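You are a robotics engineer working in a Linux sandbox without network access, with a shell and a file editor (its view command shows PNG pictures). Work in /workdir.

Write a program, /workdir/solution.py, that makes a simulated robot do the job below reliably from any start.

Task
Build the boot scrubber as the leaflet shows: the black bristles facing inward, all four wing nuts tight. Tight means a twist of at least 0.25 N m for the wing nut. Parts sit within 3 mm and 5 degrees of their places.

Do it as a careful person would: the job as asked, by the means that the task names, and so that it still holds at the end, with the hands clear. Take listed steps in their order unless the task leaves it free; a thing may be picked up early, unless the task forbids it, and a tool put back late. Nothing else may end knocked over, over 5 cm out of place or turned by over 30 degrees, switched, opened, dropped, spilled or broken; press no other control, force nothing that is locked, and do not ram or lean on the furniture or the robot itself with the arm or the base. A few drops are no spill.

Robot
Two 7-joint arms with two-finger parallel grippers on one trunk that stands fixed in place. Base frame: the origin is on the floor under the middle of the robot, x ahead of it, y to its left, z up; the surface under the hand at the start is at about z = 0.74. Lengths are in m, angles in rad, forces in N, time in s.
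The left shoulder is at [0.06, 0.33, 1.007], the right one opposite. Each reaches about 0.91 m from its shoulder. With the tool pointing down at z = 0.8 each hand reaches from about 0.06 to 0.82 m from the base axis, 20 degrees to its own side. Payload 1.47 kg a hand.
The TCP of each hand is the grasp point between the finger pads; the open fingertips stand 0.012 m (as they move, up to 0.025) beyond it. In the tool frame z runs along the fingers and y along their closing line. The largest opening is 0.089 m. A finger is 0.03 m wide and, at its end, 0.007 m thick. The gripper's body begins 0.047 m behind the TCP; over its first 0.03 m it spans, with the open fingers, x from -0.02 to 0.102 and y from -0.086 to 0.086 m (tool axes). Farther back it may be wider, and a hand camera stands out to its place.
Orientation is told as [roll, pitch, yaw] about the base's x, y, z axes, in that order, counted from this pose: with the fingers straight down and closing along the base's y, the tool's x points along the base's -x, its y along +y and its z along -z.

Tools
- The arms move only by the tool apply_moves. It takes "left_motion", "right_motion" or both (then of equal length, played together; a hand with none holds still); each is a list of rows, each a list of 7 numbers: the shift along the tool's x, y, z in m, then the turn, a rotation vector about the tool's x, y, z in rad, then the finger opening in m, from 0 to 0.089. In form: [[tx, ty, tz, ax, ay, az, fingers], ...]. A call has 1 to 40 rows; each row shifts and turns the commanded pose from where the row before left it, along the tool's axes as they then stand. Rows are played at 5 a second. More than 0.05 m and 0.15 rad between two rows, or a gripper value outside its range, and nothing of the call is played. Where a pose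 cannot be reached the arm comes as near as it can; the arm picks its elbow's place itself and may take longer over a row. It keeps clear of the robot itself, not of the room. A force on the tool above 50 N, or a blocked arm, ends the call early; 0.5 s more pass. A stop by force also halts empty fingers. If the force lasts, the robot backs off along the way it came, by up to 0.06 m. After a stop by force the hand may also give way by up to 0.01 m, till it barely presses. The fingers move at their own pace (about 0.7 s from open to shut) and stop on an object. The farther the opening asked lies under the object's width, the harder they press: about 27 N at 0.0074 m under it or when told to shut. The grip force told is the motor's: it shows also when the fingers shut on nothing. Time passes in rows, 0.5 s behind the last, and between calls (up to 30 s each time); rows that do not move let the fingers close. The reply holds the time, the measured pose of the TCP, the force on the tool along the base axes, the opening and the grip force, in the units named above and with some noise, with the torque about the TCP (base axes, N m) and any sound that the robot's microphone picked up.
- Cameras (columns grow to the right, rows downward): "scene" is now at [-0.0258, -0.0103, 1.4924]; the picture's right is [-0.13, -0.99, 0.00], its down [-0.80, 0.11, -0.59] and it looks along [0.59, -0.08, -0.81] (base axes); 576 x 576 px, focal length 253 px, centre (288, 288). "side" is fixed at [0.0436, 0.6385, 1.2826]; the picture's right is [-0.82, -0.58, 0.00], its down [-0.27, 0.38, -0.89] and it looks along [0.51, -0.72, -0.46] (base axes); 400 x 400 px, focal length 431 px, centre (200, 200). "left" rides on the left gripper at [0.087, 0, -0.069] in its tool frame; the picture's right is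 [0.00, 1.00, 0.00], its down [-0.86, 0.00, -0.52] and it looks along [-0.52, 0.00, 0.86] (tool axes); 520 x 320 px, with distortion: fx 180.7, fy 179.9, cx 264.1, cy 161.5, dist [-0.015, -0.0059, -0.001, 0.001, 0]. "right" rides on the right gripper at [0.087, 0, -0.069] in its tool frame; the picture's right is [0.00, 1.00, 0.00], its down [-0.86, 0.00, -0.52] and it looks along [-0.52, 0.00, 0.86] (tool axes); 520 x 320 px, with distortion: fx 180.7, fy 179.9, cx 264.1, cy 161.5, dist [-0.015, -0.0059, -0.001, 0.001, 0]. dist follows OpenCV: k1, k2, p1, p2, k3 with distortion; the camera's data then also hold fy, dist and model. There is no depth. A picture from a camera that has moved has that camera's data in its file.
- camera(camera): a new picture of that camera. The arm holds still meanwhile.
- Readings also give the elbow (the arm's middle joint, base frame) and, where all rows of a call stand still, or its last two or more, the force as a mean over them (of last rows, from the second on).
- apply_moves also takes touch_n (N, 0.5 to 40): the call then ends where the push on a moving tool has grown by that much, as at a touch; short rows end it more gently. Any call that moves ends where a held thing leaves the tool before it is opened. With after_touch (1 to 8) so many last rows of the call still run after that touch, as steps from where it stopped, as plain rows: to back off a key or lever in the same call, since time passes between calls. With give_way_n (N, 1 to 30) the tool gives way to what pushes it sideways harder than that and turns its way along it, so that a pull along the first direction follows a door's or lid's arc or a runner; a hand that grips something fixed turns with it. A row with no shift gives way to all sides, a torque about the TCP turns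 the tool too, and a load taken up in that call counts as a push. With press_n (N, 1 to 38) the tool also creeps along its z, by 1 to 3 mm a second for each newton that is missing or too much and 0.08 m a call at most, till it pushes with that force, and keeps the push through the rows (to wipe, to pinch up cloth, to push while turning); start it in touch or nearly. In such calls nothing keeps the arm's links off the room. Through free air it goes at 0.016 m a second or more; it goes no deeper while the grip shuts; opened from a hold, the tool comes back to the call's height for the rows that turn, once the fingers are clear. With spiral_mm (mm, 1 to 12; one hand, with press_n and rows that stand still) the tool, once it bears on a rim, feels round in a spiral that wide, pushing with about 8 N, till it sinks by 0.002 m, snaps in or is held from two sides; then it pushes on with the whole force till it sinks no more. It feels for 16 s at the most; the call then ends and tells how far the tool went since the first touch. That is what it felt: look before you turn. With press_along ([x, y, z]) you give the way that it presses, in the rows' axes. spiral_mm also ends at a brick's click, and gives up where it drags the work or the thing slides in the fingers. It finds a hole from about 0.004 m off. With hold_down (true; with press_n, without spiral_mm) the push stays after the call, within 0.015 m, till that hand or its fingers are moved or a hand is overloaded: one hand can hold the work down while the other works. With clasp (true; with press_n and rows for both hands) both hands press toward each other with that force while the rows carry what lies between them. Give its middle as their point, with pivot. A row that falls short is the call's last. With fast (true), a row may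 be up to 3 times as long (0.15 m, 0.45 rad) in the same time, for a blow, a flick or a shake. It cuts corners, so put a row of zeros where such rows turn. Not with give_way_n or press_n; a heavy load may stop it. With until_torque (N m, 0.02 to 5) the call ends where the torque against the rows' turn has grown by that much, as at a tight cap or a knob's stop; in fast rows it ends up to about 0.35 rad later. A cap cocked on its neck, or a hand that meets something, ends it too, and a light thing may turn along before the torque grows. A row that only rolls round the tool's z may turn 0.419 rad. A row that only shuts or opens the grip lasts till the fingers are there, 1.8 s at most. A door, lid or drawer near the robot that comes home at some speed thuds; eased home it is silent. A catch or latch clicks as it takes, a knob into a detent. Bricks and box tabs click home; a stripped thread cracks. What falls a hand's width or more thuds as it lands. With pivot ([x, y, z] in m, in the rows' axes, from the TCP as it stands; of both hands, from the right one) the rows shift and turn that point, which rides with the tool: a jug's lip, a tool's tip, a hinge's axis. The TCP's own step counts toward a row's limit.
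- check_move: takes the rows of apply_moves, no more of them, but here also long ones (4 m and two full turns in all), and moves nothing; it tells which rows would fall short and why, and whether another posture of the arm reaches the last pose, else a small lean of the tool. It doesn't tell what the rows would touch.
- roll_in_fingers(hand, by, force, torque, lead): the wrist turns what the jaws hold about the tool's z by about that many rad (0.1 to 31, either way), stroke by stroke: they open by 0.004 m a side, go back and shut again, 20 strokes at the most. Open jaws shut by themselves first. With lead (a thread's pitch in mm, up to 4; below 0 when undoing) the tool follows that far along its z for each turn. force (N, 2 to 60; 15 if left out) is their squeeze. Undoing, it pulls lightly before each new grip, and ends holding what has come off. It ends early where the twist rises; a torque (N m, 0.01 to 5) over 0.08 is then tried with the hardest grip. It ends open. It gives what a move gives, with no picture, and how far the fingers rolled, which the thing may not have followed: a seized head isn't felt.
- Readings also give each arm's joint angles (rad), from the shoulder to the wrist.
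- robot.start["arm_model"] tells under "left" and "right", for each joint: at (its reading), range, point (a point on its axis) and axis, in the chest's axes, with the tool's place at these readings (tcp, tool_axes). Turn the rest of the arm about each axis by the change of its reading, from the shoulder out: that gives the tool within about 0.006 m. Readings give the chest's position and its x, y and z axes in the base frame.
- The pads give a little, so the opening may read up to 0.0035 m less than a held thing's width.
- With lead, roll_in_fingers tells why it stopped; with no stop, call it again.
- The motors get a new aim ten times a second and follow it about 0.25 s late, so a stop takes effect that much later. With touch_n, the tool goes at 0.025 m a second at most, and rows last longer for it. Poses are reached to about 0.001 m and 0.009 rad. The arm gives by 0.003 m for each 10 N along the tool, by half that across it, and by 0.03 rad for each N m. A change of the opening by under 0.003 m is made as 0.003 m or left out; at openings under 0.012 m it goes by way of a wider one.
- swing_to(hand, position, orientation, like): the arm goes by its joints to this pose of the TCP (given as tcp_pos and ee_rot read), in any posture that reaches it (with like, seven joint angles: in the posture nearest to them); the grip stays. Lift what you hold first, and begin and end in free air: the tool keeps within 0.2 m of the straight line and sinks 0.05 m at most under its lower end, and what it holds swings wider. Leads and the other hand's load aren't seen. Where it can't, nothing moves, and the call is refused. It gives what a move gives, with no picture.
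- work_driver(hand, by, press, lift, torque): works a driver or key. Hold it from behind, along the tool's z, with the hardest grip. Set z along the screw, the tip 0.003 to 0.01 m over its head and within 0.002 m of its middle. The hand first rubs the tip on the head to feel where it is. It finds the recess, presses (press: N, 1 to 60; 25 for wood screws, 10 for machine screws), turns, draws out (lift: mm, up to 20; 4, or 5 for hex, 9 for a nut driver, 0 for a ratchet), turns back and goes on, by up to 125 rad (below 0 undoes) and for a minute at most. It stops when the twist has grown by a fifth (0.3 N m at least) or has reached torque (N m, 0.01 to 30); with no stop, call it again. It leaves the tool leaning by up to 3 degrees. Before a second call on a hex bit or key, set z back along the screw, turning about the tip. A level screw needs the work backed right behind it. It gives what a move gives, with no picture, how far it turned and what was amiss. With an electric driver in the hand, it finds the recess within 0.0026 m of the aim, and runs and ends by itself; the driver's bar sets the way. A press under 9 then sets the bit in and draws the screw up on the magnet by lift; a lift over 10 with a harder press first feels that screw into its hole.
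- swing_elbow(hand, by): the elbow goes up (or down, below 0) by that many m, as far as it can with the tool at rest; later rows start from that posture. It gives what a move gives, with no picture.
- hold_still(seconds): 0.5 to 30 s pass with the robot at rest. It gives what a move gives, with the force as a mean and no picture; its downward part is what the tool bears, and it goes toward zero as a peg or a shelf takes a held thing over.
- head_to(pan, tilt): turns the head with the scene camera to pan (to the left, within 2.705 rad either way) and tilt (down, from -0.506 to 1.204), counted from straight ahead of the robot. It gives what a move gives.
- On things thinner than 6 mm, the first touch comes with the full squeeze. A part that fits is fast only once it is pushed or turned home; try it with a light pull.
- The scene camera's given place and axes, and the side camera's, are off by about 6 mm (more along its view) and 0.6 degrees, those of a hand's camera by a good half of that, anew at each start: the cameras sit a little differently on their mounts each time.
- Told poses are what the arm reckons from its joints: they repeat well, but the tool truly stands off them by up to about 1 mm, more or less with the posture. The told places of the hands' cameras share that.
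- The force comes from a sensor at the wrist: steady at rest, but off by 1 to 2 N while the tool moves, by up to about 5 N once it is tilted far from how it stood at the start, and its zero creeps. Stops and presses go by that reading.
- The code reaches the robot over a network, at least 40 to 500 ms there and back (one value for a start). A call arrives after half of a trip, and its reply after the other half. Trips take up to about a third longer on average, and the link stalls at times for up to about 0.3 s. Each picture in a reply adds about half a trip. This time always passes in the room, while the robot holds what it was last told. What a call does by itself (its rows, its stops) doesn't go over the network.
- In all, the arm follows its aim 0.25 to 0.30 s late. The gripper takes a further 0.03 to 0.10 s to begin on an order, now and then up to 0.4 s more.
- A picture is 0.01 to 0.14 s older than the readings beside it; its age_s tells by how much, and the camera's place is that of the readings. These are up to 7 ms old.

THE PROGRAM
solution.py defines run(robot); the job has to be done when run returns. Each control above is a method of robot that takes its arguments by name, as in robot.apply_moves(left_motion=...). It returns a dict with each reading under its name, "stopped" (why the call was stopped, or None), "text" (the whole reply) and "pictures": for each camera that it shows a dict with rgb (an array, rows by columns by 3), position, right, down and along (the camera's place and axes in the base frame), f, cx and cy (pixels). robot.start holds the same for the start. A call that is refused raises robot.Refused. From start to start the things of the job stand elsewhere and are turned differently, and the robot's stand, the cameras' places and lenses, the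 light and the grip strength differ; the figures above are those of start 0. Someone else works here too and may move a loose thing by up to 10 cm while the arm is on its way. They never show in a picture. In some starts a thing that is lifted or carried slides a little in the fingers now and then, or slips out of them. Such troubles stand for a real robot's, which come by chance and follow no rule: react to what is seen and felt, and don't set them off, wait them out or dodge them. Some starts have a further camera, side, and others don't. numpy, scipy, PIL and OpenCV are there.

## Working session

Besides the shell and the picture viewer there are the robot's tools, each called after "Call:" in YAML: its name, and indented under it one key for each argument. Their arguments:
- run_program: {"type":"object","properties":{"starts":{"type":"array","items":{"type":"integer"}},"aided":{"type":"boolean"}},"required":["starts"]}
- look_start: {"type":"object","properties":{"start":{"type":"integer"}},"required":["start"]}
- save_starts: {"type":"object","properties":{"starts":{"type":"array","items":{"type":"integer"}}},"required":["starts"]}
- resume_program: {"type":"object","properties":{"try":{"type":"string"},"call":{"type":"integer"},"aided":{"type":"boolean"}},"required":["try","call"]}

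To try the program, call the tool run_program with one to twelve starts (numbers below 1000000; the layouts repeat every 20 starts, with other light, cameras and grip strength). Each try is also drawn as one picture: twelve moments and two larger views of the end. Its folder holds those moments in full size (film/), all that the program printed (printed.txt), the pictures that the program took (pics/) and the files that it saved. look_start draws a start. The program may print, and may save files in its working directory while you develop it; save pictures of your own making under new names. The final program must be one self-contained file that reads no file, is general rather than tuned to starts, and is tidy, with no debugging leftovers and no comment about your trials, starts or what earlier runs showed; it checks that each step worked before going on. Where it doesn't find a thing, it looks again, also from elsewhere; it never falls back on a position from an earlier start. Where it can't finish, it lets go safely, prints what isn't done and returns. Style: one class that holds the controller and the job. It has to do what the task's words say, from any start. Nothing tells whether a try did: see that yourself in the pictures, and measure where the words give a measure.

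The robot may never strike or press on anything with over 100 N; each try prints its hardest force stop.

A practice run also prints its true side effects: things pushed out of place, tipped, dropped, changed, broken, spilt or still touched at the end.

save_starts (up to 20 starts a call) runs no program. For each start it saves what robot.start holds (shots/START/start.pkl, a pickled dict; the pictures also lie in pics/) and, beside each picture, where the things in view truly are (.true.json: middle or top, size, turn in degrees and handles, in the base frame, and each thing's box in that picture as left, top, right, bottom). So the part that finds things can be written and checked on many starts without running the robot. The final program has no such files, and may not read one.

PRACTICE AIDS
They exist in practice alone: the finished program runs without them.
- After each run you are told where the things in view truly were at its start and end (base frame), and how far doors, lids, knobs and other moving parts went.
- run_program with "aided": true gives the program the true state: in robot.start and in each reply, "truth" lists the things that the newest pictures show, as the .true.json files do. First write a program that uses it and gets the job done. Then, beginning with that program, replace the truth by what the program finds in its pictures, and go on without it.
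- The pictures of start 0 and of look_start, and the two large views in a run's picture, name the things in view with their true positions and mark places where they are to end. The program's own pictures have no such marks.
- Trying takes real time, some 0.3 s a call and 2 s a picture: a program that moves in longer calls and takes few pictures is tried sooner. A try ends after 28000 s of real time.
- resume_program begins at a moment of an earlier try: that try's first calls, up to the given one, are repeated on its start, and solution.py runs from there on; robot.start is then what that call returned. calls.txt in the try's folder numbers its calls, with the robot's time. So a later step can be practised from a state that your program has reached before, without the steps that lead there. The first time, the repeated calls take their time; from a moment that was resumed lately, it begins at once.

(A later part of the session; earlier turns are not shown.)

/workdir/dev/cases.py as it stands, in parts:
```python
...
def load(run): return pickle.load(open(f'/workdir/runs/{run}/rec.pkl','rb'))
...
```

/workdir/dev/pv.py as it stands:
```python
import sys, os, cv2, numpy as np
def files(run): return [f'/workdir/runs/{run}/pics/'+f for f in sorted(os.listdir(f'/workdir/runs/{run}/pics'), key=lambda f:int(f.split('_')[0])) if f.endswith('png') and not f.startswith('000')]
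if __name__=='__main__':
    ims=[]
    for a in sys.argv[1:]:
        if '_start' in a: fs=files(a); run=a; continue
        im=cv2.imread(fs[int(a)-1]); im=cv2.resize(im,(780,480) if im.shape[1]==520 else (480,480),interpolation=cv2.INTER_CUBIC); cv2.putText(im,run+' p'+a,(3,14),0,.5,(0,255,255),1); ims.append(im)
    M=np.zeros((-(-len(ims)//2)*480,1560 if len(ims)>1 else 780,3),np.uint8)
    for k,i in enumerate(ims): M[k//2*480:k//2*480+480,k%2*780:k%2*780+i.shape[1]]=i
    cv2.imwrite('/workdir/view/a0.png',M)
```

Call:
run_program:
  starts: [121,122,124,125,127,129,131,133,134,135,137,139]
  aided: true

```text
start 121: the program ran to its end; ended at 1363 s after 629 calls; force stops 0; side effects: none; picture: runs/024_start121/film.png
truly, at the start (base frame, m): scrubber frame middle [0.516, -0.056, 0.794], turned -12.0 degrees; sole brush middle [0.617, 0.173, 0.761], turned 117.0 degrees; side brush middle [0.467, 0.322, 0.76], turned 108.0 degrees; sole brush middle [0.591, -0.245, 0.761], turned -91.0 degrees; side brush middle [0.522, -0.352, 0.76], turned -91.0 degrees; mud bar middle [0.322, 0.187, 0.766], turned -89.0 degrees; wing nut middle [0.31, -0.023, 0.751], turned 127.0 degrees; wing nut middle [0.318, -0.157, 0.751], turned -102.0 degrees; wing nut middle [0.383, -0.519, 0.751], turned 151.0 degrees; wing nut middle [0.521, -0.439, 0.751], turned 178.0 degrees; slotted rest middle [0.322, 0.187, 0.748], turned -89.0 degrees; peg board middle [0.349, -0.355, 0.748], turned -90.0 degrees
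truly, at the end (base frame, m): scrubber frame middle [0.516, -0.056, 0.794], turned -12.0 degrees; sole brush middle [0.488, -0.037, 0.773], turned 168.0 degrees; side brush middle [0.608, -0.062, 0.812], turned 169.0 degrees; sole brush middle [0.549, -0.05, 0.773], turned -12.0 degrees; side brush middle [0.43, -0.025, 0.812], turned -12.0 degrees; mud bar middle [0.496, -0.151, 0.774], turned 168.0 degrees; wing nut middle [0.429, 0.041, 0.843], turned 113.0 degrees; wing nut middle [0.402, -0.086, 0.843], turned -131.0 degrees; wing nut middle [0.634, -0.002, 0.843], turned 170.0 degrees; wing nut middle [0.608, -0.129, 0.843], turned 173.0 degrees; peg board middle [0.349, -0.355, 0.748], turned -90.0 degrees; slotted rest middle [0.322, 0.187, 0.748], turned -89.0 degrees
The boot scrubber is built.

start 122: the program ran to its end; ended at 1360 s after 623 calls; force stops 0; side effects: none; picture: runs/024_start122/film.png
truly, at the start (base frame, m): scrubber frame middle [0.483, 0.077, 0.794], turned -98.0 degrees; sole brush middle [0.481, 0.286, 0.761], turned -89.0 degrees; side brush middle [0.554, 0.439, 0.76], turned 49.0 degrees; sole brush middle [0.581, -0.16, 0.761], turned 80.0 degrees; side brush middle [0.443, -0.392, 0.76], turned 2.0 degrees; mud bar middle [0.381, 0.401, 0.766], turned -97.0 degrees; wing nut middle [0.517, -0.245, 0.751], turned -62.0 degrees; wing nut middle [0.315, 0.19, 0.751], turned -80.0 degrees; wing nut middle [0.305, -0.263, 0.751], turned -96.0 degrees; wing nut middle [0.388, -0.13, 0.759], turned -176.0 degrees; peg board middle [0.365, -0.214, 0.748], turned -92.0 degrees; slotted rest middle [0.381, 0.401, 0.748], turned -97.0 degrees
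truly, at the end (base frame, m): scrubber frame middle [0.483, 0.077, 0.794], turned -98.0 degrees; sole brush middle [0.5, 0.106, 0.773], turned -98.0 degrees; side brush middle [0.509, 0.165, 0.812], turned -98.0 degrees; sole brush middle [0.491, 0.045, 0.773], turned 82.0 degrees; side brush middle [0.482, -0.016, 0.812], turned 82.0 degrees; mud bar middle [0.386, 0.091, 0.774], turned -98.0 degrees; wing nut middle [0.544, -0.038, 0.843], turned -62.0 degrees; wing nut middle [0.446, 0.188, 0.843], turned -92.0 degrees; wing nut middle [0.416, -0.02, 0.843], turned -96.0 degrees; wing nut middle [0.575, 0.169, 0.843], turned -150.0 degrees; slotted rest middle [0.38, 0.402, 0.748], turned -98.0 degrees; peg board middle [0.367, -0.214, 0.748], turned -93.0 degrees
The boot scrubber is built.

start 124: the program ran to its end; ended at 1286 s after 670 calls; force stops 0; side effects: none; picture: runs/024_start124/film.png
truly, at the start (base frame, m): scrubber frame middle [0.442, 0.019, 0.794], turned -89.0 degrees; sole brush middle [0.458, 0.239, 0.761], turned -88.0 degrees; side brush middle [0.445, 0.377, 0.76], turned 126.0 degrees; sole brush middle [0.481, -0.171, 0.761], turned -92.0 degrees; side brush middle [0.429, -0.357, 0.76], turned -168.0 degrees; mud bar middle [0.287, 0.277, 0.766], turned -87.0 degrees; wing nut middle [0.325, -0.296, 0.759], turned 173.0 degrees; wing nut middle [0.291, 0.018, 0.751], turned -78.0 degrees; wing nut middle [0.253, -0.203, 0.751], turned -78.0 degrees; wing nut middle [0.353, -0.393, 0.748], turned 77.0 degrees; peg board middle [0.303, -0.276, 0.748], turned -92.0 degrees; slotted rest middle [0.287, 0.277, 0.748], turned -87.0 degrees; scrubber leaflet middle [0.758, 0.004, 0.873], turned -89.0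 degrees
truly, at the end (base frame, m): scrubber frame middle [0.442, 0.019, 0.794], turned -89.0 degrees; sole brush middle [0.454, 0.05, 0.773], turned -89.0 degrees; side brush middle [0.453, 0.111, 0.812], turned -89.0 degrees; sole brush middle [0.455, -0.012, 0.773], turned -89.0 degrees; side brush middle [0.456, -0.072, 0.812], turned 91.0 degrees; mud bar middle [0.344, 0.018, 0.774], turned -89.0 degrees; wing nut middle [0.518, 0.125, 0.843], turned -176.0 degrees; wing nut middle [0.388, 0.123, 0.843], turned -87.0 degrees; wing nut middle [0.521, -0.085, 0.843], turned -110.0 degrees; wing nut middle [0.391, -0.087, 0.843], turned 35.0 degrees; slotted rest middle [0.287, 0.277, 0.748], turned -87.0 degrees; peg board middle [0.307, -0.277, 0.748], turned -91.0 degrees
The boot scrubber is built.

start 125: the program ran to its end; ended at 1555 s after 795 calls; force stops 1, the hardest at 83 N; side effects: none; picture: runs/024_start125/film.png
truly, at the start (base frame, m): scrubber frame middle [0.434, 0.049, 0.794], turned -90.0 degrees; sole brush middle [0.375, 0.295, 0.761], turned 4.0 degrees; side brush middle [0.527, 0.371, 0.76], turned -54.0 degrees; sole brush middle [0.485, -0.134, 0.761], turned -88.0 degrees; side brush middle [0.45, -0.26, 0.76], turned 84.0 degrees; mud bar middle [0.285, 0.328, 0.766], turned -99.0 degrees; wing nut middle [0.41, -0.436, 0.751], turned -64.0 degrees; wing nut middle [0.447, -0.341, 0.751], turned -139.0 degrees; wing nut middle [0.264, -0.102, 0.751], turned -74.0 degrees; wing nut middle [0.377, -0.363, 0.751], turned 0.0 degrees; peg board middle [0.299, -0.255, 0.748], turned -90.0 degrees; slotted rest middle [0.285, 0.328, 0.748], turned -99.0 degrees; scrubber leaflet middle [0.749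, 0.019, 0.873], turned -73.0 degrees
truly, at the end (base frame, m): scrubber frame middle [0.434, 0.049, 0.794], turned -90.0 degrees; sole brush middle [0.446, 0.08, 0.773], turned -90.0 degrees; side brush middle [0.447, 0.14, 0.812], turned -90.0 degrees; sole brush middle [0.446, 0.017, 0.773], turned -90.0 degrees; side brush middle [0.447, -0.043, 0.812], turned 90.0 degrees; mud bar middle [0.336, 0.048, 0.774], turned 90.0 degrees; wing nut middle [0.512, 0.154, 0.843], turned -27.0 degrees; wing nut middle [0.511, -0.056, 0.843], turned -148.0 degrees; wing nut middle [0.381, -0.056, 0.843], turned -112.0 degrees; wing nut middle [0.382, 0.154, 0.843], turned 38.0 degrees; slotted rest middle [0.285, 0.328, 0.748], turned -99.0 degrees; peg board middle [0.299, -0.255, 0.748], turned -90.0 degrees
The boot scrubber is built.

start 127: the program ran to its end; ended at 1216 s after 626 calls; force stops 0; side effects: none; picture: runs/024_start127/film.png
truly, at the start (base frame, m): scrubber frame middle [0.59, 0.027, 0.794], turned 92.0 degrees; sole brush middle [0.629, 0.257, 0.761], turned -78.0 degrees; side brush middle [0.663, 0.387, 0.76], turned -114.0 degrees; sole brush middle [0.593, -0.184, 0.761], turned 105.0 degrees; side brush middle [0.775, -0.318, 0.76], turned -69.0 degrees; mud bar middle [0.43, 0.248, 0.766], turned -85.0 degrees; wing nut middle [0.578, -0.422, 0.751], turned -97.0 degrees; wing nut middle [0.395, -0.203, 0.751], turned 160.0 degrees; wing nut middle [0.532, -0.3, 0.751], turned -160.0 degrees; wing nut middle [0.44, -0.147, 0.759], turned 8.0 degrees; peg board middle [0.449, -0.255, 0.748], turned -90.0 degrees; slotted rest middle [0.43, 0.248, 0.748], turned -85.0 degrees
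truly, at the end (base frame, m): scrubber frame middle [0.59, 0.026, 0.794], turned 92.0 degrees; sole brush middle [0.577, 0.058, 0.773], turned -88.0 degrees; side brush middle [0.574, 0.117, 0.812], turned -88.0 degrees; sole brush middle [0.579, -0.005, 0.773], turned 92.0 degrees; side brush middle [0.58, -0.065, 0.812], turned 92.0 degrees; mud bar middle [0.687, 0.031, 0.774], turned -88.0 degrees; wing nut middle [0.646, -0.077, 0.843], turned -82.0 degrees; wing nut middle [0.508, 0.128, 0.843], turned 160.0 degrees; wing nut middle [0.516, -0.081, 0.843], turned -173.0 degrees; wing nut middle [0.638, 0.133, 0.843], turned 2.0 degrees; slotted rest middle [0.43, 0.248, 0.748], turned -85.0 degrees; peg board middle [0.449, -0.255, 0.748], turned -90.0 degrees
The boot scrubber is built.

start 129: the program ran to its end; ended at 1229 s after 633 calls; force stops 0; side effects: none; picture: runs/024_start129/film.png
truly, at the start (base frame, m): scrubber frame middle [0.488, 0.031, 0.794], turned -96.0 degrees; sole brush middle [0.564, 0.249, 0.761], turned -98.0 degrees; side brush middle [0.435, 0.406, 0.76], turned -7.0 degrees; sole brush middle [0.485, -0.177, 0.761], turned -87.0 degrees; side brush middle [0.508, -0.283, 0.76], turned -77.0 degrees; mud bar middle [0.349, 0.294, 0.766], turned -96.0 degrees; wing nut middle [0.384, -0.366, 0.754], turned -18.0 degrees; wing nut middle [0.318, -0.015, 0.751], turned 93.0 degrees; wing nut middle [0.438, -0.407, 0.751], turned -31.0 degrees; wing nut middle [0.495, -0.387, 0.751], turned -106.0 degrees; peg board middle [0.349, -0.255, 0.748], turned -90.0 degrees; slotted rest middle [0.349, 0.294, 0.748], turned -96.0 degrees
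truly, at the end (base frame, m): scrubber frame middle [0.488, 0.031, 0.794], turned -96.0 degrees; sole brush middle [0.503, 0.06, 0.773], turned -96.0 degrees; side brush middle [0.511, 0.12, 0.812], turned -96.0 degrees; sole brush middle [0.498, -0.002, 0.773], turned -96.0 degrees; side brush middle [0.491, -0.062, 0.812], turned 84.0 degrees; mud bar middle [0.391, 0.04, 0.774], turned -96.0 degrees; wing nut middle [0.576, 0.127, 0.843], turned 31.0 degrees; wing nut middle [0.425, -0.068, 0.843], turned 61.0 degrees; wing nut middle [0.446, 0.14, 0.843], turned 0.0 degrees; wing nut middle [0.554, -0.082, 0.843], turned -89.0 degrees; slotted rest middle [0.349, 0.294, 0.748], turned -96.0 degrees; peg board middle [0.349, -0.255, 0.748], turned -90.0 degrees
The boot scrubber is built.

start 131: the program ran to its end; ended at 1397 s after 680 calls; force stops 0; side effects: none; picture: runs/024_start131/film.png
truly, at the start (base frame, m): scrubber frame middle [0.639, 0.086, 0.794], turned 88.0 degrees; sole brush middle [0.612, 0.497, 0.761], turned 83.0 degrees; side brush middle [0.626, 0.294, 0.76], turned -101.0 degrees; sole brush middle [0.67, -0.192, 0.761], turned -76.0 degrees; side brush middle [0.626, -0.323, 0.76], turned 110.0 degrees; mud bar middle [0.467, 0.265, 0.766], turned -72.0 degrees; wing nut middle [0.44, 0.038, 0.751], turned 19.0 degrees; wing nut middle [0.531, -0.122, 0.751], turned 67.0 degrees; wing nut middle [0.401, -0.13, 0.749], turned -95.0 degrees; wing nut middle [0.405, -0.021, 0.751], turned -27.0 degrees; slotted rest middle [0.467, 0.265, 0.748], turned -72.0 degrees; peg board middle [0.447, -0.203, 0.748], turned -92.0 degrees
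truly, at the end (base frame, m): scrubber frame middle [0.639, 0.086, 0.794], turned 88.0 degrees; sole brush middle [0.628, 0.118, 0.773], turned 88.0 degrees; side brush middle [0.63, 0.177, 0.812], turned -92.0 degrees; sole brush middle [0.626, 0.055, 0.773], turned -92.0 degrees; side brush middle [0.624, -0.005, 0.812], turned 88.0 degrees; mud bar middle [0.736, 0.082, 0.774], turned -92.0 degrees; wing nut middle [0.565, 0.194, 0.843], turned 8.0 degrees; wing nut middle [0.688, -0.021, 0.843], turned -24.0 degrees; wing nut middle [0.695, 0.189, 0.843], turned 91.0 degrees; wing nut middle [0.558, -0.016, 0.843], turned -60.0 degrees; slotted rest middle [0.468, 0.265, 0.748], turned -72.0 degrees
The boot scrubber is built.

start 133: the program ran to its end; ended at 1152 s after 618 calls; force stops 0; side effects: none; picture: runs/024_start133/film.png
truly, at the start (base frame, m): scrubber frame middle [0.411, 0.08, 0.794], turned -89.0 degrees; sole brush middle [0.477, 0.322, 0.761], turned -130.0 degrees; side brush middle [0.504, 0.465, 0.76], turned -95.0 degrees; sole brush middle [0.588, 0.083, 0.761], turned -1.0 degrees; side brush middle [0.512, -0.189, 0.76], turned -85.0 degrees; mud bar middle [0.341, 0.336, 0.766], turned -95.0 degrees; wing nut middle [0.368, -0.232, 0.759], turned 114.0 degrees; wing nut middle [0.526, -0.309, 0.751], turned -172.0 degrees; wing nut middle [0.481, -0.256, 0.751], turned 166.0 degrees; wing nut middle [0.411, -0.391, 0.751], turned 100.0 degrees; peg board middle [0.357, -0.199, 0.748], turned -93.0 degrees; slotted rest middle [0.341, 0.336, 0.748], turned -95.0 degrees
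truly, at the end (base frame, m): scrubber frame middle [0.411, 0.08, 0.794], turned -89.0 degrees; sole brush middle [0.423, 0.111, 0.773], turned -89.0 degrees; side brush middle [0.423, 0.171, 0.812], turned -89.0 degrees; sole brush middle [0.424, 0.048, 0.773], turned -90.0 degrees; side brush middle [0.425, -0.011, 0.812], turned 91.0 degrees; mud bar middle [0.314, 0.078, 0.774], turned -89.0 degrees; wing nut middle [0.487, 0.186, 0.843], turned 130.0 degrees; wing nut middle [0.36, -0.026, 0.843], turned -141.0 degrees; wing nut middle [0.49, -0.024, 0.843], turned 160.0 degrees; wing nut middle [0.357, 0.184, 0.843], turned 162.0 degrees; slotted rest middle [0.34, 0.336, 0.748], turned -95.0 degrees; peg board middle [0.357, -0.199, 0.748], turned -93.0 degrees
The boot scrubber is built.

start 134: the program ran to its end; ended at 1462 s after 872 calls; force stops 0; side effects: none; picture: runs/024_start134/film.png
truly, at the start (base frame, m): scrubber frame middle [0.405, -0.081, 0.794], turned -91.0 degrees; sole brush middle [0.482, 0.127, 0.761], turned 102.0 degrees; side brush middle [0.478, 0.264, 0.76], turned -59.0 degrees; sole brush middle [0.431, -0.309, 0.761], turned -88.0 degrees; side brush middle [0.449, -0.471, 0.76], turned 171.0 degrees; mud bar middle [0.278, 0.214, 0.766], turned -94.0 degrees; wing nut middle [0.285, -0.519, 0.751], turned 165.0 degrees; wing nut middle [0.245, -0.217, 0.751], turned 62.0 degrees; wing nut middle [0.248, -0.385, 0.751], turned 108.0 degrees; wing nut middle [0.298, -0.298, 0.759], turned 79.0 degrees; peg board middle [0.299, -0.355, 0.748], turned -90.0 degrees; slotted rest middle [0.278, 0.214, 0.748], turned -94.0 degrees
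truly, at the end (base frame, m): scrubber frame middle [0.405, -0.081, 0.794], turned -92.0 degrees; sole brush middle [0.419, -0.051, 0.773], turned 89.0 degrees; side brush middle [0.421, 0.009, 0.812], turned -92.0 degrees; sole brush middle [0.417, -0.113, 0.773], turned -91.0 degrees; side brush middle [0.415, -0.173, 0.812], turned 89.0 degrees; mud bar middle [0.308, -0.078, 0.774], turned -92.0 degrees; wing nut middle [0.35, -0.185, 0.843], turned -144.0 degrees; wing nut middle [0.355, 0.025, 0.843], turned 67.0 degrees; wing nut middle [0.485, 0.022, 0.843], turned 118.0 degrees; wing nut middle [0.48, -0.188, 0.843], turned 65.0 degrees; peg board middle [0.299, -0.355, 0.748], turned -90.0 degrees; slotted rest middle [0.278, 0.214, 0.748], turned -94.0 degrees
The boot scrubber is built.

start 135: the program ran to its end; ended at 1295 s after 690 calls; force stops 0; side effects: none; picture: runs/024_start135/film.png
truly, at the start (base frame, m): scrubber frame middle [0.546, 0.072, 0.794], turned -93.0 degrees; sole brush middle [0.624, 0.303, 0.761], turned -82.0 degrees; side brush middle [0.551, 0.394, 0.76], turned -97.0 degrees; sole brush middle [0.596, -0.144, 0.761], turned -73.0 degrees; side brush middle [0.607, -0.305, 0.76], turned -147.0 degrees; mud bar middle [0.393, 0.325, 0.766], turned -102.0 degrees; wing nut middle [0.389, 0.131, 0.751], turned 134.0 degrees; wing nut middle [0.48, -0.382, 0.751], turned -101.0 degrees; wing nut middle [0.458, -0.219, 0.748], turned 93.0 degrees; wing nut middle [0.336, -0.226, 0.751], turned 91.0 degrees; slotted rest middle [0.393, 0.325, 0.748], turned -102.0 degrees; peg board middle [0.407, -0.203, 0.748], turned -95.0 degrees
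truly, at the end (base frame, m): scrubber frame middle [0.546, 0.071, 0.794], turned -93.0 degrees; sole brush middle [0.561, 0.102, 0.773], turned -93.0 degrees; side brush middle [0.565, 0.162, 0.812], turned -94.0 degrees; sole brush middle [0.556, 0.04, 0.773], turned -94.0 degrees; side brush middle [0.553, -0.021, 0.812], turned 87.0 degrees; mud bar middle [0.449, 0.078, 0.774], turned -94.0 degrees; wing nut middle [0.63, 0.172, 0.843], turned 126.0 degrees; wing nut middle [0.5, 0.179, 0.843], turned -54.0 degrees; wing nut middle [0.488, -0.03, 0.843], turned 59.0 degrees; wing nut middle [0.617, -0.038, 0.843], turned 59.0 degrees; slotted rest middle [0.393, 0.325, 0.748], turned -102.0 degrees; peg board middle [0.407, -0.203, 0.748], turned -95.0 degrees
The boot scrubber is built.

start 137: the program ran to its end; ended at 1180 s after 607 calls; force stops 0; side effects: none; picture: runs/024_start137/film.png
truly, at the start (base frame, m): scrubber frame middle [0.505, 0.084, 0.794], turned 175.0 degrees; sole brush middle [0.6, 0.279, 0.761], turned -92.0 degrees; side brush middle [0.513, 0.426, 0.76], turned 161.0 degrees; sole brush middle [0.592, -0.117, 0.761], turned -82.0 degrees; side brush middle [0.555, -0.214, 0.76], turned -95.0 degrees; mud bar middle [0.399, 0.298, 0.766], turned -68.0 degrees; wing nut middle [0.505, -0.296, 0.751], turned 40.0 degrees; wing nut middle [0.345, -0.106, 0.751], turned -2.0 degrees; wing nut middle [0.699, -0.185, 0.751], turned 162.0 degrees; wing nut middle [0.328, -0.265, 0.751], turned -132.0 degrees; peg board middle [0.399, -0.205, 0.748], turned -90.0 degrees; slotted rest middle [0.399, 0.298, 0.748], turned -68.0 degrees
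truly, at the end (base frame, m): scrubber frame middle [0.505, 0.084, 0.794], turned 175.0 degrees; sole brush middle [0.536, 0.068, 0.773], turned 175.0 degrees; side brush middle [0.596, 0.064, 0.812], turned 175.0 degrees; sole brush middle [0.474, 0.074, 0.773], turned -5.0 degrees; side brush middle [0.413, 0.08, 0.812], turned -5.0 degrees; mud bar middle [0.514, 0.18, 0.774], turned -5.0 degrees; wing nut middle [0.405, 0.145, 0.843], turned 68.0 degrees; wing nut middle [0.614, 0.127, 0.843], turned 3.0 degrees; wing nut middle [0.603, -0.002, 0.843], turned 154.0 degrees; wing nut middle [0.394, 0.015, 0.843], turned -115.0 degrees; slotted rest middle [0.398, 0.297, 0.748], turned -67.0 degrees; peg board middle [0.399, -0.205, 0.748], turned -90.0 degrees
The boot scrubber is built.

start 139: the program ran to its end; ended at 1241 s after 618 calls; force stops 0; side effects: none; picture: runs/024_start139/film.png
truly, at the start (base frame, m): scrubber frame middle [0.507, -0.007, 0.794], turned -87.0 degrees; sole brush middle [0.559, 0.212, 0.761], turned -86.0 degrees; side brush middle [0.574, 0.374, 0.76], turned -166.0 degrees; sole brush middle [0.489, -0.217, 0.761], turned -80.0 degrees; side brush middle [0.474, -0.369, 0.76], turned 23.0 degrees; mud bar middle [0.388, 0.289, 0.766], turned -83.0 degrees; wing nut middle [0.36, -0.05, 0.751], turned -95.0 degrees; wing nut middle [0.596, -0.359, 0.751], turned 56.0 degrees; wing nut middle [0.302, -0.024, 0.751], turned 121.0 degrees; wing nut middle [0.282, -0.405, 0.751], turned -135.0 degrees; slotted rest middle [0.388, 0.289, 0.748], turned -83.0 degrees; peg board middle [0.349, -0.305, 0.748], turned -90.0 degrees
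truly, at the end (base frame, m): scrubber frame middle [0.507, -0.007, 0.794], turned -87.0 degrees; sole brush middle [0.519, 0.024, 0.773], turned -87.0 degrees; side brush middle [0.515, 0.085, 0.812], turned -87.0 degrees; sole brush middle [0.523, -0.038, 0.773], turned -87.0 degrees; side brush middle [0.526, -0.097, 0.812], turned 93.0 degrees; mud bar middle [0.411, -0.012, 0.774], turned -87.0 degrees; wing nut middle [0.461, -0.115, 0.843], turned -138.0 degrees; wing nut middle [0.591, -0.107, 0.843], turned 72.0 degrees; wing nut middle [0.449, 0.095, 0.843], turned 136.0 degrees; wing nut middle [0.579, 0.103, 0.843], turned -169.0 degrees; peg board middle [0.349, -0.305, 0.748], turned -90.0 degrees; slotted rest middle [0.388, 0.289, 0.748], turned -83.0 degrees
The boot scrubber is built.
```

```bash
cd /workdir/dev; grep -n "passed its limit" ../runs/024_*/log.txt | cut -c1-200; n=$(grep "passed its limit" ../runs/024_start125/log.txt | awk '{print $1}'); awk -v n=$n '$1>=n-22 && $1<=n+25' ../runs/024_start125/log.txt | cut -c1-230; cat rc.py
```

```text
../runs/024_start125/log.txt:214: 215 p 53    419    STOP stopped in row 1 (left hand): the force on the tool passed its limit at 83 N (the readings are from after the stop); the commanded pose is now
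 197 p 49    380    measure_hold = True  mud bar<0.3413 0.4979 0.7483 y60.6 t90.2> hold<-0.0321 -0.0231 -0.0464 y-179.6 t90.1> ERR[ 0.9  1.8 -6.8] tt90 cpu0.9 sup [0.5, 0.47, 0.57, 0.48, 0.49, 0.76, 0.59, 0.75] 80
 197 p 49    380   pick = True  mud bar<0.3413 0.4979 0.7483 y60.6 t90.2> hold<-0.0321 -0.0231 -0.0464 y-179.6 t90.1> cpu1.0
 197 p 49    380   > pass_on mud bar<0.3413 0.4979 0.7483 y60.6 t90.2> plan(left c7.4 seatNone ax2 w0.045 op0.071 gc1.8 <0.3412 0.4511 0.7639 y60.3 t168.5> tw3.9 -> <0.4600 0.0000 0.9600 y-0.0 t135.0> tw3.5)
 198 p 49    389    carry_to = True  mud bar<0.4934 -0.0158 0.9113 y-13.9 t45.1> hold<-0.0321 -0.0231 -0.0464 y-179.6 t90.1> cpu0.2
 199 p 50    389    measure_hold = False  mud bar<0.4934 -0.0158 0.9113 y-13.9 t45.1> hold<-0.0321 -0.0231 -0.0464 y-179.6 t90.1> ERR[36.5 17.3 17.1] tt135 cpu1.1 sup [0.22, 0.29, 0.17, 0.27, 0.29, 0.39, 0.28, 0.41] 80
 199 p 50    389   pass_on = None  mud bar<0.4934 -0.0158 0.9113 y-13.9 t45.1> hold<-0.0321 -0.0231 -0.0464 y-179.6 t90.1> cpu1.3
 200 p 50    396     STOP stopped in row 22 (left hand): the held thing left the tool; the commanded pose is now the measured one {}
 200 p 50    396     SOUND heard: thud
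 201 p 50    397    carry_to = False  mud bar<0.3571 0.4520 0.7400 y54.7 t88.5> cpu0.2
 201 p 50    397   set_down = None  mud bar<0.3571 0.4520 0.7400 y54.7 t88.5> cpu0.2
 205 p 52    403    track = True  rest<0.2839 0.3271 0.7386 y-98.8 t0.0> cpu0.0 sup [0.94] 1
 205 p 52    403    recognise = <0.3636 0.2503 0.7368 y90.9 t88.1>  mud bar<0.3571 0.4520 0.7400 y54.7 t88.5> cpu0.5 sup [0.16, 0.23, 0.87, 0.82, 0.85, 0.72] 6
 205 p 52    403   inspect = True  mud bar<0.3636 0.2503 0.7368 y90.9 t88.1> ERR[-1.9 -9.4 -5.4] tt90 cpu0.6
 205 p 52    403   seat_of = None  mud bar<0.3636 0.2503 0.7368 y90.9 t88.1> cpu0.0
 205 p 52    403   plan_mounting = None  mud bar<0.3636 0.2503 0.7368 y90.9 t88.1> cpu0.5
 208 p 52    403   plan_detour = plan(left c7.9 seatNone ax2 w0.045 op0.071 gc1.6 <0.3860 0.2147 0.7603 y91.0 t178.1> tw5.1 -> <0.4600 0.0000 0.9600 y-0.0 t135.0> tw3.5)  mud bar<0.3636 0.2503 0.7368 y90.9 t88.1> cpu1.4
 208 p 52    403   > pick mud bar<0.3636 0.2503 0.7368 y90.9 t88.1> plan(left c7.9 seatNone ax2 w0.045 op0.071 gc1.6 <0.3860 0.2147 0.7603 y91.0 t178.1> tw5.1 -> <0.4600 0.0000 0.9600 y-0.0 t135.0> tw3.5)
 210 p 53    412    track = True  mud bar<0.3663 0.2503 0.7371 y90.5 t87.9> ERR[ 0.8 -9.5 -5. ] tt90 cpu0.0 sup [0.59] 1
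 211 p 53    414      play 2 {'touch_n': 6} z0.7678 w0.0700 F [0.2, 0.2, 0.4] T [-0.02, 0.05, 0.01] tw5.08
 212 p 53    416    STOP stopped in row 5 (left hand): the force on the tool changed by as much as was asked; the commanded pose now lies on the row's line, as far along as th {'touch_n': 4}
 212 p 53    416      play 7 {'touch_n': 4} z0.7603 w0.0704 F [0.0, -0.9, 1.8] T [-0.01, 0.12, 0.03] tw5.08
 215 p 53    419    STOP stopped in row 1 (left hand): the force on the tool passed its limit at 83 N (the readings are from after the stop); the commanded pose is now the mea {}
 217 p 53    422   pick = False  mud bar<0.3663 0.2503 0.7371 y90.5 t87.9> cpu0.1
 221 p 55    428    track = True  rest<0.2841 0.3285 0.7382 y-98.8 t0.1> cpu0.0 sup [0.96] 1
 221 p 55    428    recognise = <0.3889 0.2585 0.7434 y95.0 t90.0>  mud bar<0.3663 0.2503 0.7371 y90.5 t87.9> cpu0.4 sup [0.25, 0.77, 0.78, 0.78, 0.79] 5
 221 p 55    428   inspect = True  mud bar<0.3889 0.2585 0.7434 y95.0 t90.0> ERR[1.3 0.4 0.4] tt90 cpu0.5
 221 p 55    428   seat_of = None  mud bar<0.3889 0.2585 0.7434 y95.0 t90.0> cpu0.0
 221 p 55    428   plan_scoop = None  mud bar<0.3889 0.2585 0.7434 y95.0 t90.0> cpu0.0
 221 p 55    428   plan_mounting = None  mud bar<0.3889 0.2585 0.7434 y95.0 t90.0> cpu0.3
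 223 p 55    428   plan_detour = plan(left c7.5 seatNone ax2 w0.045 op0.071 gc1.6 <0.4145 0.2246 0.7647 y95.0 t180.0> tw5.1 -> <0.4600 0.0000 0.9600 y-0.0 t135.0> tw3.5)  mud bar<0.3889 0.2585 0.7434 y95.0 t90.0> cpu1.3
 223 p 55    428   > pick mud bar<0.3889 0.2585 0.7434 y95.0 t90.0> plan(left c7.5 seatNone ax2 w0.045 op0.071 gc1.6 <0.4145 0.2246 0.7647 y95.0 t180.0> tw5.1 -> <0.4600 0.0000 0.9600 y-0.0 t135.0> tw3.5)
 225 p 56    435    track = True  mud bar<0.3881 0.2583 0.7432 y95.1 t90.0> ERR[0.5 0.3 0.2] tt90 cpu0.0 sup [0.77] 1
 226 p 56    436      play 2 {'touch_n': 6} z0.7700 w0.0707 F [0.1, -0.4, 0.5] T [0.06, 0.02, 0.01] tw5.09
 227 p 56    438    STOP stopped in row 5 (left hand): the force on the tool changed by as much as was asked; the commanded pose now lies on the row's line, as far along as th {'touch_n': 4}
 227 p 56    438      play 6 {'touch_n': 4} z0.7588 w0.0707 F [0.3, -0.5, 1.7] T [0.05, 0.02, 0.02] tw5.09
 230 p 56    443    STOP stopped in row 5 (left hand): the held thing left the tool; the commanded pose is now the measured one {}
 231 p 57    443    measure_hold = False  mud bar<0.3881 0.2583 0.7432 y95.1 t90.0> hold<-0.0360 -0.0225 -0.0213 y180.0 t90.0> ERR[-1.5  0.3  0.2] tt90 cpu0.0
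 232 p 57    445    STOP stopped in row 5 (left hand): the force on the tool changed by as much as was asked; the commanded pose now lies on the row's line, as far along as th {'touch_n': 5}
 232 p 57    445      play 5 {'touch_n': 5} z0.7705 w0.0000 F [0.0, 0.2, 0.7] T [-0.02, 0.02, 0.0] tw5.09
 234 p 57    447   pick = False  mud bar<0.3881 0.2583 0.7432 y95.1 t90.0> cpu0.1
 238 p 59    453    track = True  rest<0.2840 0.3282 0.7382 y-98.9 t0.1> cpu0.0 sup [0.94] 1
 238 p 59    453    recognise = <0.3926 0.2574 0.7439 y95.5 t90.0>  mud bar<0.3881 0.2583 0.7432 y95.1 t90.0> cpu0.5 sup [0.74, 0.38, 0.8, 0.7, 0.74, 0.74] 6
 238 p 59    453   inspect = True  mud bar<0.3926 0.2574 0.7439 y95.5 t90.0> ERR[ 1.  -0.5  0.9] tt90 cpu0.6
 238 p 59    453   seat_of = None  mud bar<0.3926 0.2574 0.7439 y95.5 t90.0> cpu0.0
 238 p 59    453   plan_mounting = None  mud bar<0.3926 0.2574 0.7439 y95.5 t90.0> cpu0.3
import pickle,sys
from types import SimpleNamespace as Record
st,rec,cases=pickle.load(open(f'/workdir/runs/{sys.argv[1]}/rec.pkl','rb'))
a,b=int(sys.argv[2]),int(sys.argv[3]); h=sys.argv[4]
for i in range(a-1,b):
    n,k,r=rec[i]
    m=k.get(h+'_motion')
    d=f"{len(m)}x{[round(x,4) for x in m[-1]]}" if m else ''
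    print(i+1,n[:5],d,{a:b for a,b in k.items() if 'motion' not in a},*( [r.get('t'),'yaw',r.get(h+'_ee_rot',[0,0,0])[2],'T',r.get(h+'_wrist_torque'),'w',r.get(h+'_width'),'g',r.get(h+'_grip_force'),(r.get('stopped') or '')[:60]] if isinstance(r,dict) else [r]))
```

```bash
cd /workdir/dev; cat > rf.py <<'EOF'
import pickle,sys
st,rec,cases=pickle.load(open(f'/workdir/runs/{sys.argv[1]}/rec.pkl','rb'))
a,b=int(sys.argv[2]),int(sys.argv[3]); h=sys.argv[4]; kind=sys.argv[5] if len(sys.argv)>5 else None
for i in range(a-1,b):
    n,k,r=rec[i]
    if not isinstance(r,dict): continue
    m=k.get(h+'_motion'); tr=[(o['centre'],o.get('tilt'),o.get('turn')) for o in r.get('truth') or [] if o['name']==kind]
    print(i+1,n[:5],len(m) if m else '',m and round(m[-1][-1],4),{a:b for a,b in k.items() if 'motion' not in a},r.get('t'),r.get(h+'_tcp_pos'),'F',r.get(h+'_force'),'T',r.get(h+'_wrist_torque'),'w',r.get(h+'_width'),'g',r.get(h+'_grip_force'),(r.get('stopped') or '')[17:70],tr)
EOF
python rf.py 024_start125 203 235 left "mud bar"; python pv.py 024_start125 51 52 53 54 55 56
```

```text
203 camer  None {'camera': 'left'} None None F None T None w None g None  [([0.388, 0.26, 0.743], 90, None)]
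204 apply 19 0.07 {} 403.4 [0.3877, 0.4674, 0.84] F [0.0, -0.4, 0.7] T [0.06, 0.01, 0.0] w 0.07 g 0.1  [([0.388, 0.26, 0.743], 90, None)]
205 camer  None {'camera': 'left'} None None F None T None w None g None  [([0.388, 0.26, 0.743], 90, None)]
206 check 7 0.07 {} None None F None T None w None g None  [([0.388, 0.26, 0.743], 90, None)]
207 check 6 0.07 {} None None F None T None w None g None  [([0.388, 0.26, 0.743], 90, None)]
208 check 7 0.07 {} None None F None T None w None g None  [([0.388, 0.26, 0.743], 90, None)]
209 apply 26 0.071 {} 412.4 [0.385, 0.2145, 0.7796] F [0.2, -0.4, 0.6] T [0.06, 0.04, 0.01] w 0.07 g 0.0  [([0.388, 0.26, 0.743], 90, None)]
210 camer  None {'camera': 'left'} None None F None T None w None g None  [([0.388, 0.26, 0.743], 90, None)]
211 apply 2 0.071 {'touch_n': 6} 414.2 [0.3884, 0.2144, 0.7678] F [0.2, 0.2, 0.4] T [-0.02, 0.05, 0.01] w 0.07 g 0.0  [([0.388, 0.26, 0.743], 90, None)]
212 apply 7 0.071 {'touch_n': 4} 415.8 [0.3885, 0.2139, 0.7603] F [0.0, -0.9, 1.8] T [-0.01, 0.12, 0.03] w 0.0704 g 0.6 (left hand): the force on the tool changed by as much [([0.388, 0.26, 0.743], 90, None)]
213 apply 2 0.071 {} 416.9 [0.3874, 0.2147, 0.7653] F [0.2, -0.2, 0.5] T [0.03, 0.04, 0.0] w 0.07 g 0.0  [([0.388, 0.26, 0.743], 90, None)]
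214 apply 2 0.071 {} 418.0 [0.3889, 0.2148, 0.7666] F [0.1, -0.1, 0.4] T [0.01, 0.03, 0.01] w 0.07 g 0.1  [([0.388, 0.26, 0.743], 90, None)]
215 apply 1 0.0 {} 419.1 [0.3938, 0.213, 0.7709] F [2.1, -0.7, 6.0] T [0.01, 0.27, 0.06] w 0.0101 g 4.1 (left hand): the force on the tool passed its limit a [([0.408, 0.26, 0.743], 90, None)]
216 apply 1 0.071 {} 421.0 [0.3924, 0.2132, 0.7706] F [0.0, -0.2, 0.5] T [0.04, 0.01, 0.01] w 0.0707 g 0.1  [([0.41, 0.26, 0.743], 90, None)]
217 apply 3 0.071 {} 422.3 [0.3883, 0.2143, 0.7764] F [0.3, -0.4, 0.4] T [0.06, 0.06, 0.01] w 0.0707 g 0.1  [([0.41, 0.26, 0.743], 90, None)]
218 apply 5 0.07 {} 424.0 [0.4196, 0.2524, 0.8376] F [0.2, -0.2, 0.3] T [0.04, 0.03, 0.01] w 0.0707 g 0.0  [([0.41, 0.26, 0.743], 90, None)]
219 camer  None {'camera': 'left'} None None F None T None w None g None  [([0.41, 0.26, 0.743], 90, None)]
220 apply 15 0.07 {} 427.9 [0.3823, 0.28, 0.837] F [0.2, -0.4, 0.5] T [0.05, 0.05, 0.01] w 0.0707 g 0.1  [([0.41, 0.26, 0.743], 90, None)]
221 camer  None {'camera': 'left'} None None F None T None w None g None  [([0.41, 0.26, 0.743], 90, None)]
222 check 7 0.0707 {} None None F None T None w None g None  [([0.41, 0.26, 0.743], 90, None)]
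223 check 6 0.0707 {} None None F None T None w None g None  [([0.41, 0.26, 0.743], 90, None)]
224 apply 18 0.071 {} 434.8 [0.4142, 0.2244, 0.7826] F [-0.3, -0.2, 0.3] T [0.04, -0.03, 0.01] w 0.0707 g 0.1  [([0.41, 0.26, 0.743], 90, None)]
225 camer  None {'camera': 'left'} None None F None T None w None g None  [([0.41, 0.26, 0.743], 90, None)]
226 apply 2 0.071 {'touch_n': 6} 436.5 [0.4138, 0.224, 0.77] F [0.1, -0.4, 0.5] T [0.06, 0.02, 0.01] w 0.0707 g 0.0  [([0.41, 0.26, 0.743], 90, None)]
227 apply 6 0.071 {'touch_n': 4} 438.2 [0.4139, 0.2249, 0.7588] F [0.3, -0.5, 1.7] T [0.05, 0.02, 0.02] w 0.0707 g 0.1 (left hand): the force on the tool changed by as much [([0.41, 0.26, 0.743], 90, None)]
228 apply 2 0.071 {} 439.3 [0.4136, 0.2242, 0.7646] F [0.0, 0.0, 0.5] T [0.0, 0.03, 0.01] w 0.0707 g 0.0  [([0.41, 0.26, 0.743], 90, None)]
229 apply 1 0.0 {} 441.1 [0.4132, 0.224, 0.7647] F [0.1, -0.7, 1.2] T [0.19, 0.11, -0.01] w 0.0448 g 28.3  [([0.41, 0.26, 0.743], 90, None)]
230 apply 5 0.0 {} 442.6 [0.4133, 0.2251, 0.7848] F [-0.1, -0.2, 0.4] T [0.03, 0.01, 0.01] w 0.0203 g 2.9 (left hand): the held thing left the tool; the comman [([0.412, 0.26, 0.743], 90, None)]
231 camer  None {'camera': 'left'} None None F None T None w None g None  [([0.412, 0.26, 0.743], 90, None)]
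232 apply 5 0.0 {'touch_n': 5} 444.6 [0.4133, 0.2247, 0.7705] F [0.0, 0.2, 0.7] T [-0.02, 0.02, 0.0] w 0.0 g 23.1 (left hand): the force on the tool changed by as much [([0.414, 0.26, 0.743], 90, None)]
233 apply 1 0.071 {} 446.1 [0.4141, 0.2247, 0.77] F [0.0, -0.3, 0.5] T [0.04, 0.0, 0.0] w 0.0704 g 0.1  [([0.414, 0.26, 0.743], 90, None)]
234 apply 3 0.071 {} 447.4 [0.4133, 0.2248, 0.7799] F [0.1, -0.3, 0.3] T [0.04, 0.02, 0.01] w 0.0704 g 0.0  [([0.414, 0.26, 0.743], 90, None)]
235 apply 5 0.07 {} 449.1 [0.4412, 0.263, 0.8427] F [0.3, -0.3, 0.3] T [0.05, 0.06, 0.01] w 0.0704 g 0.1  [([0.414, 0.26, 0.743], 90, None)]
```

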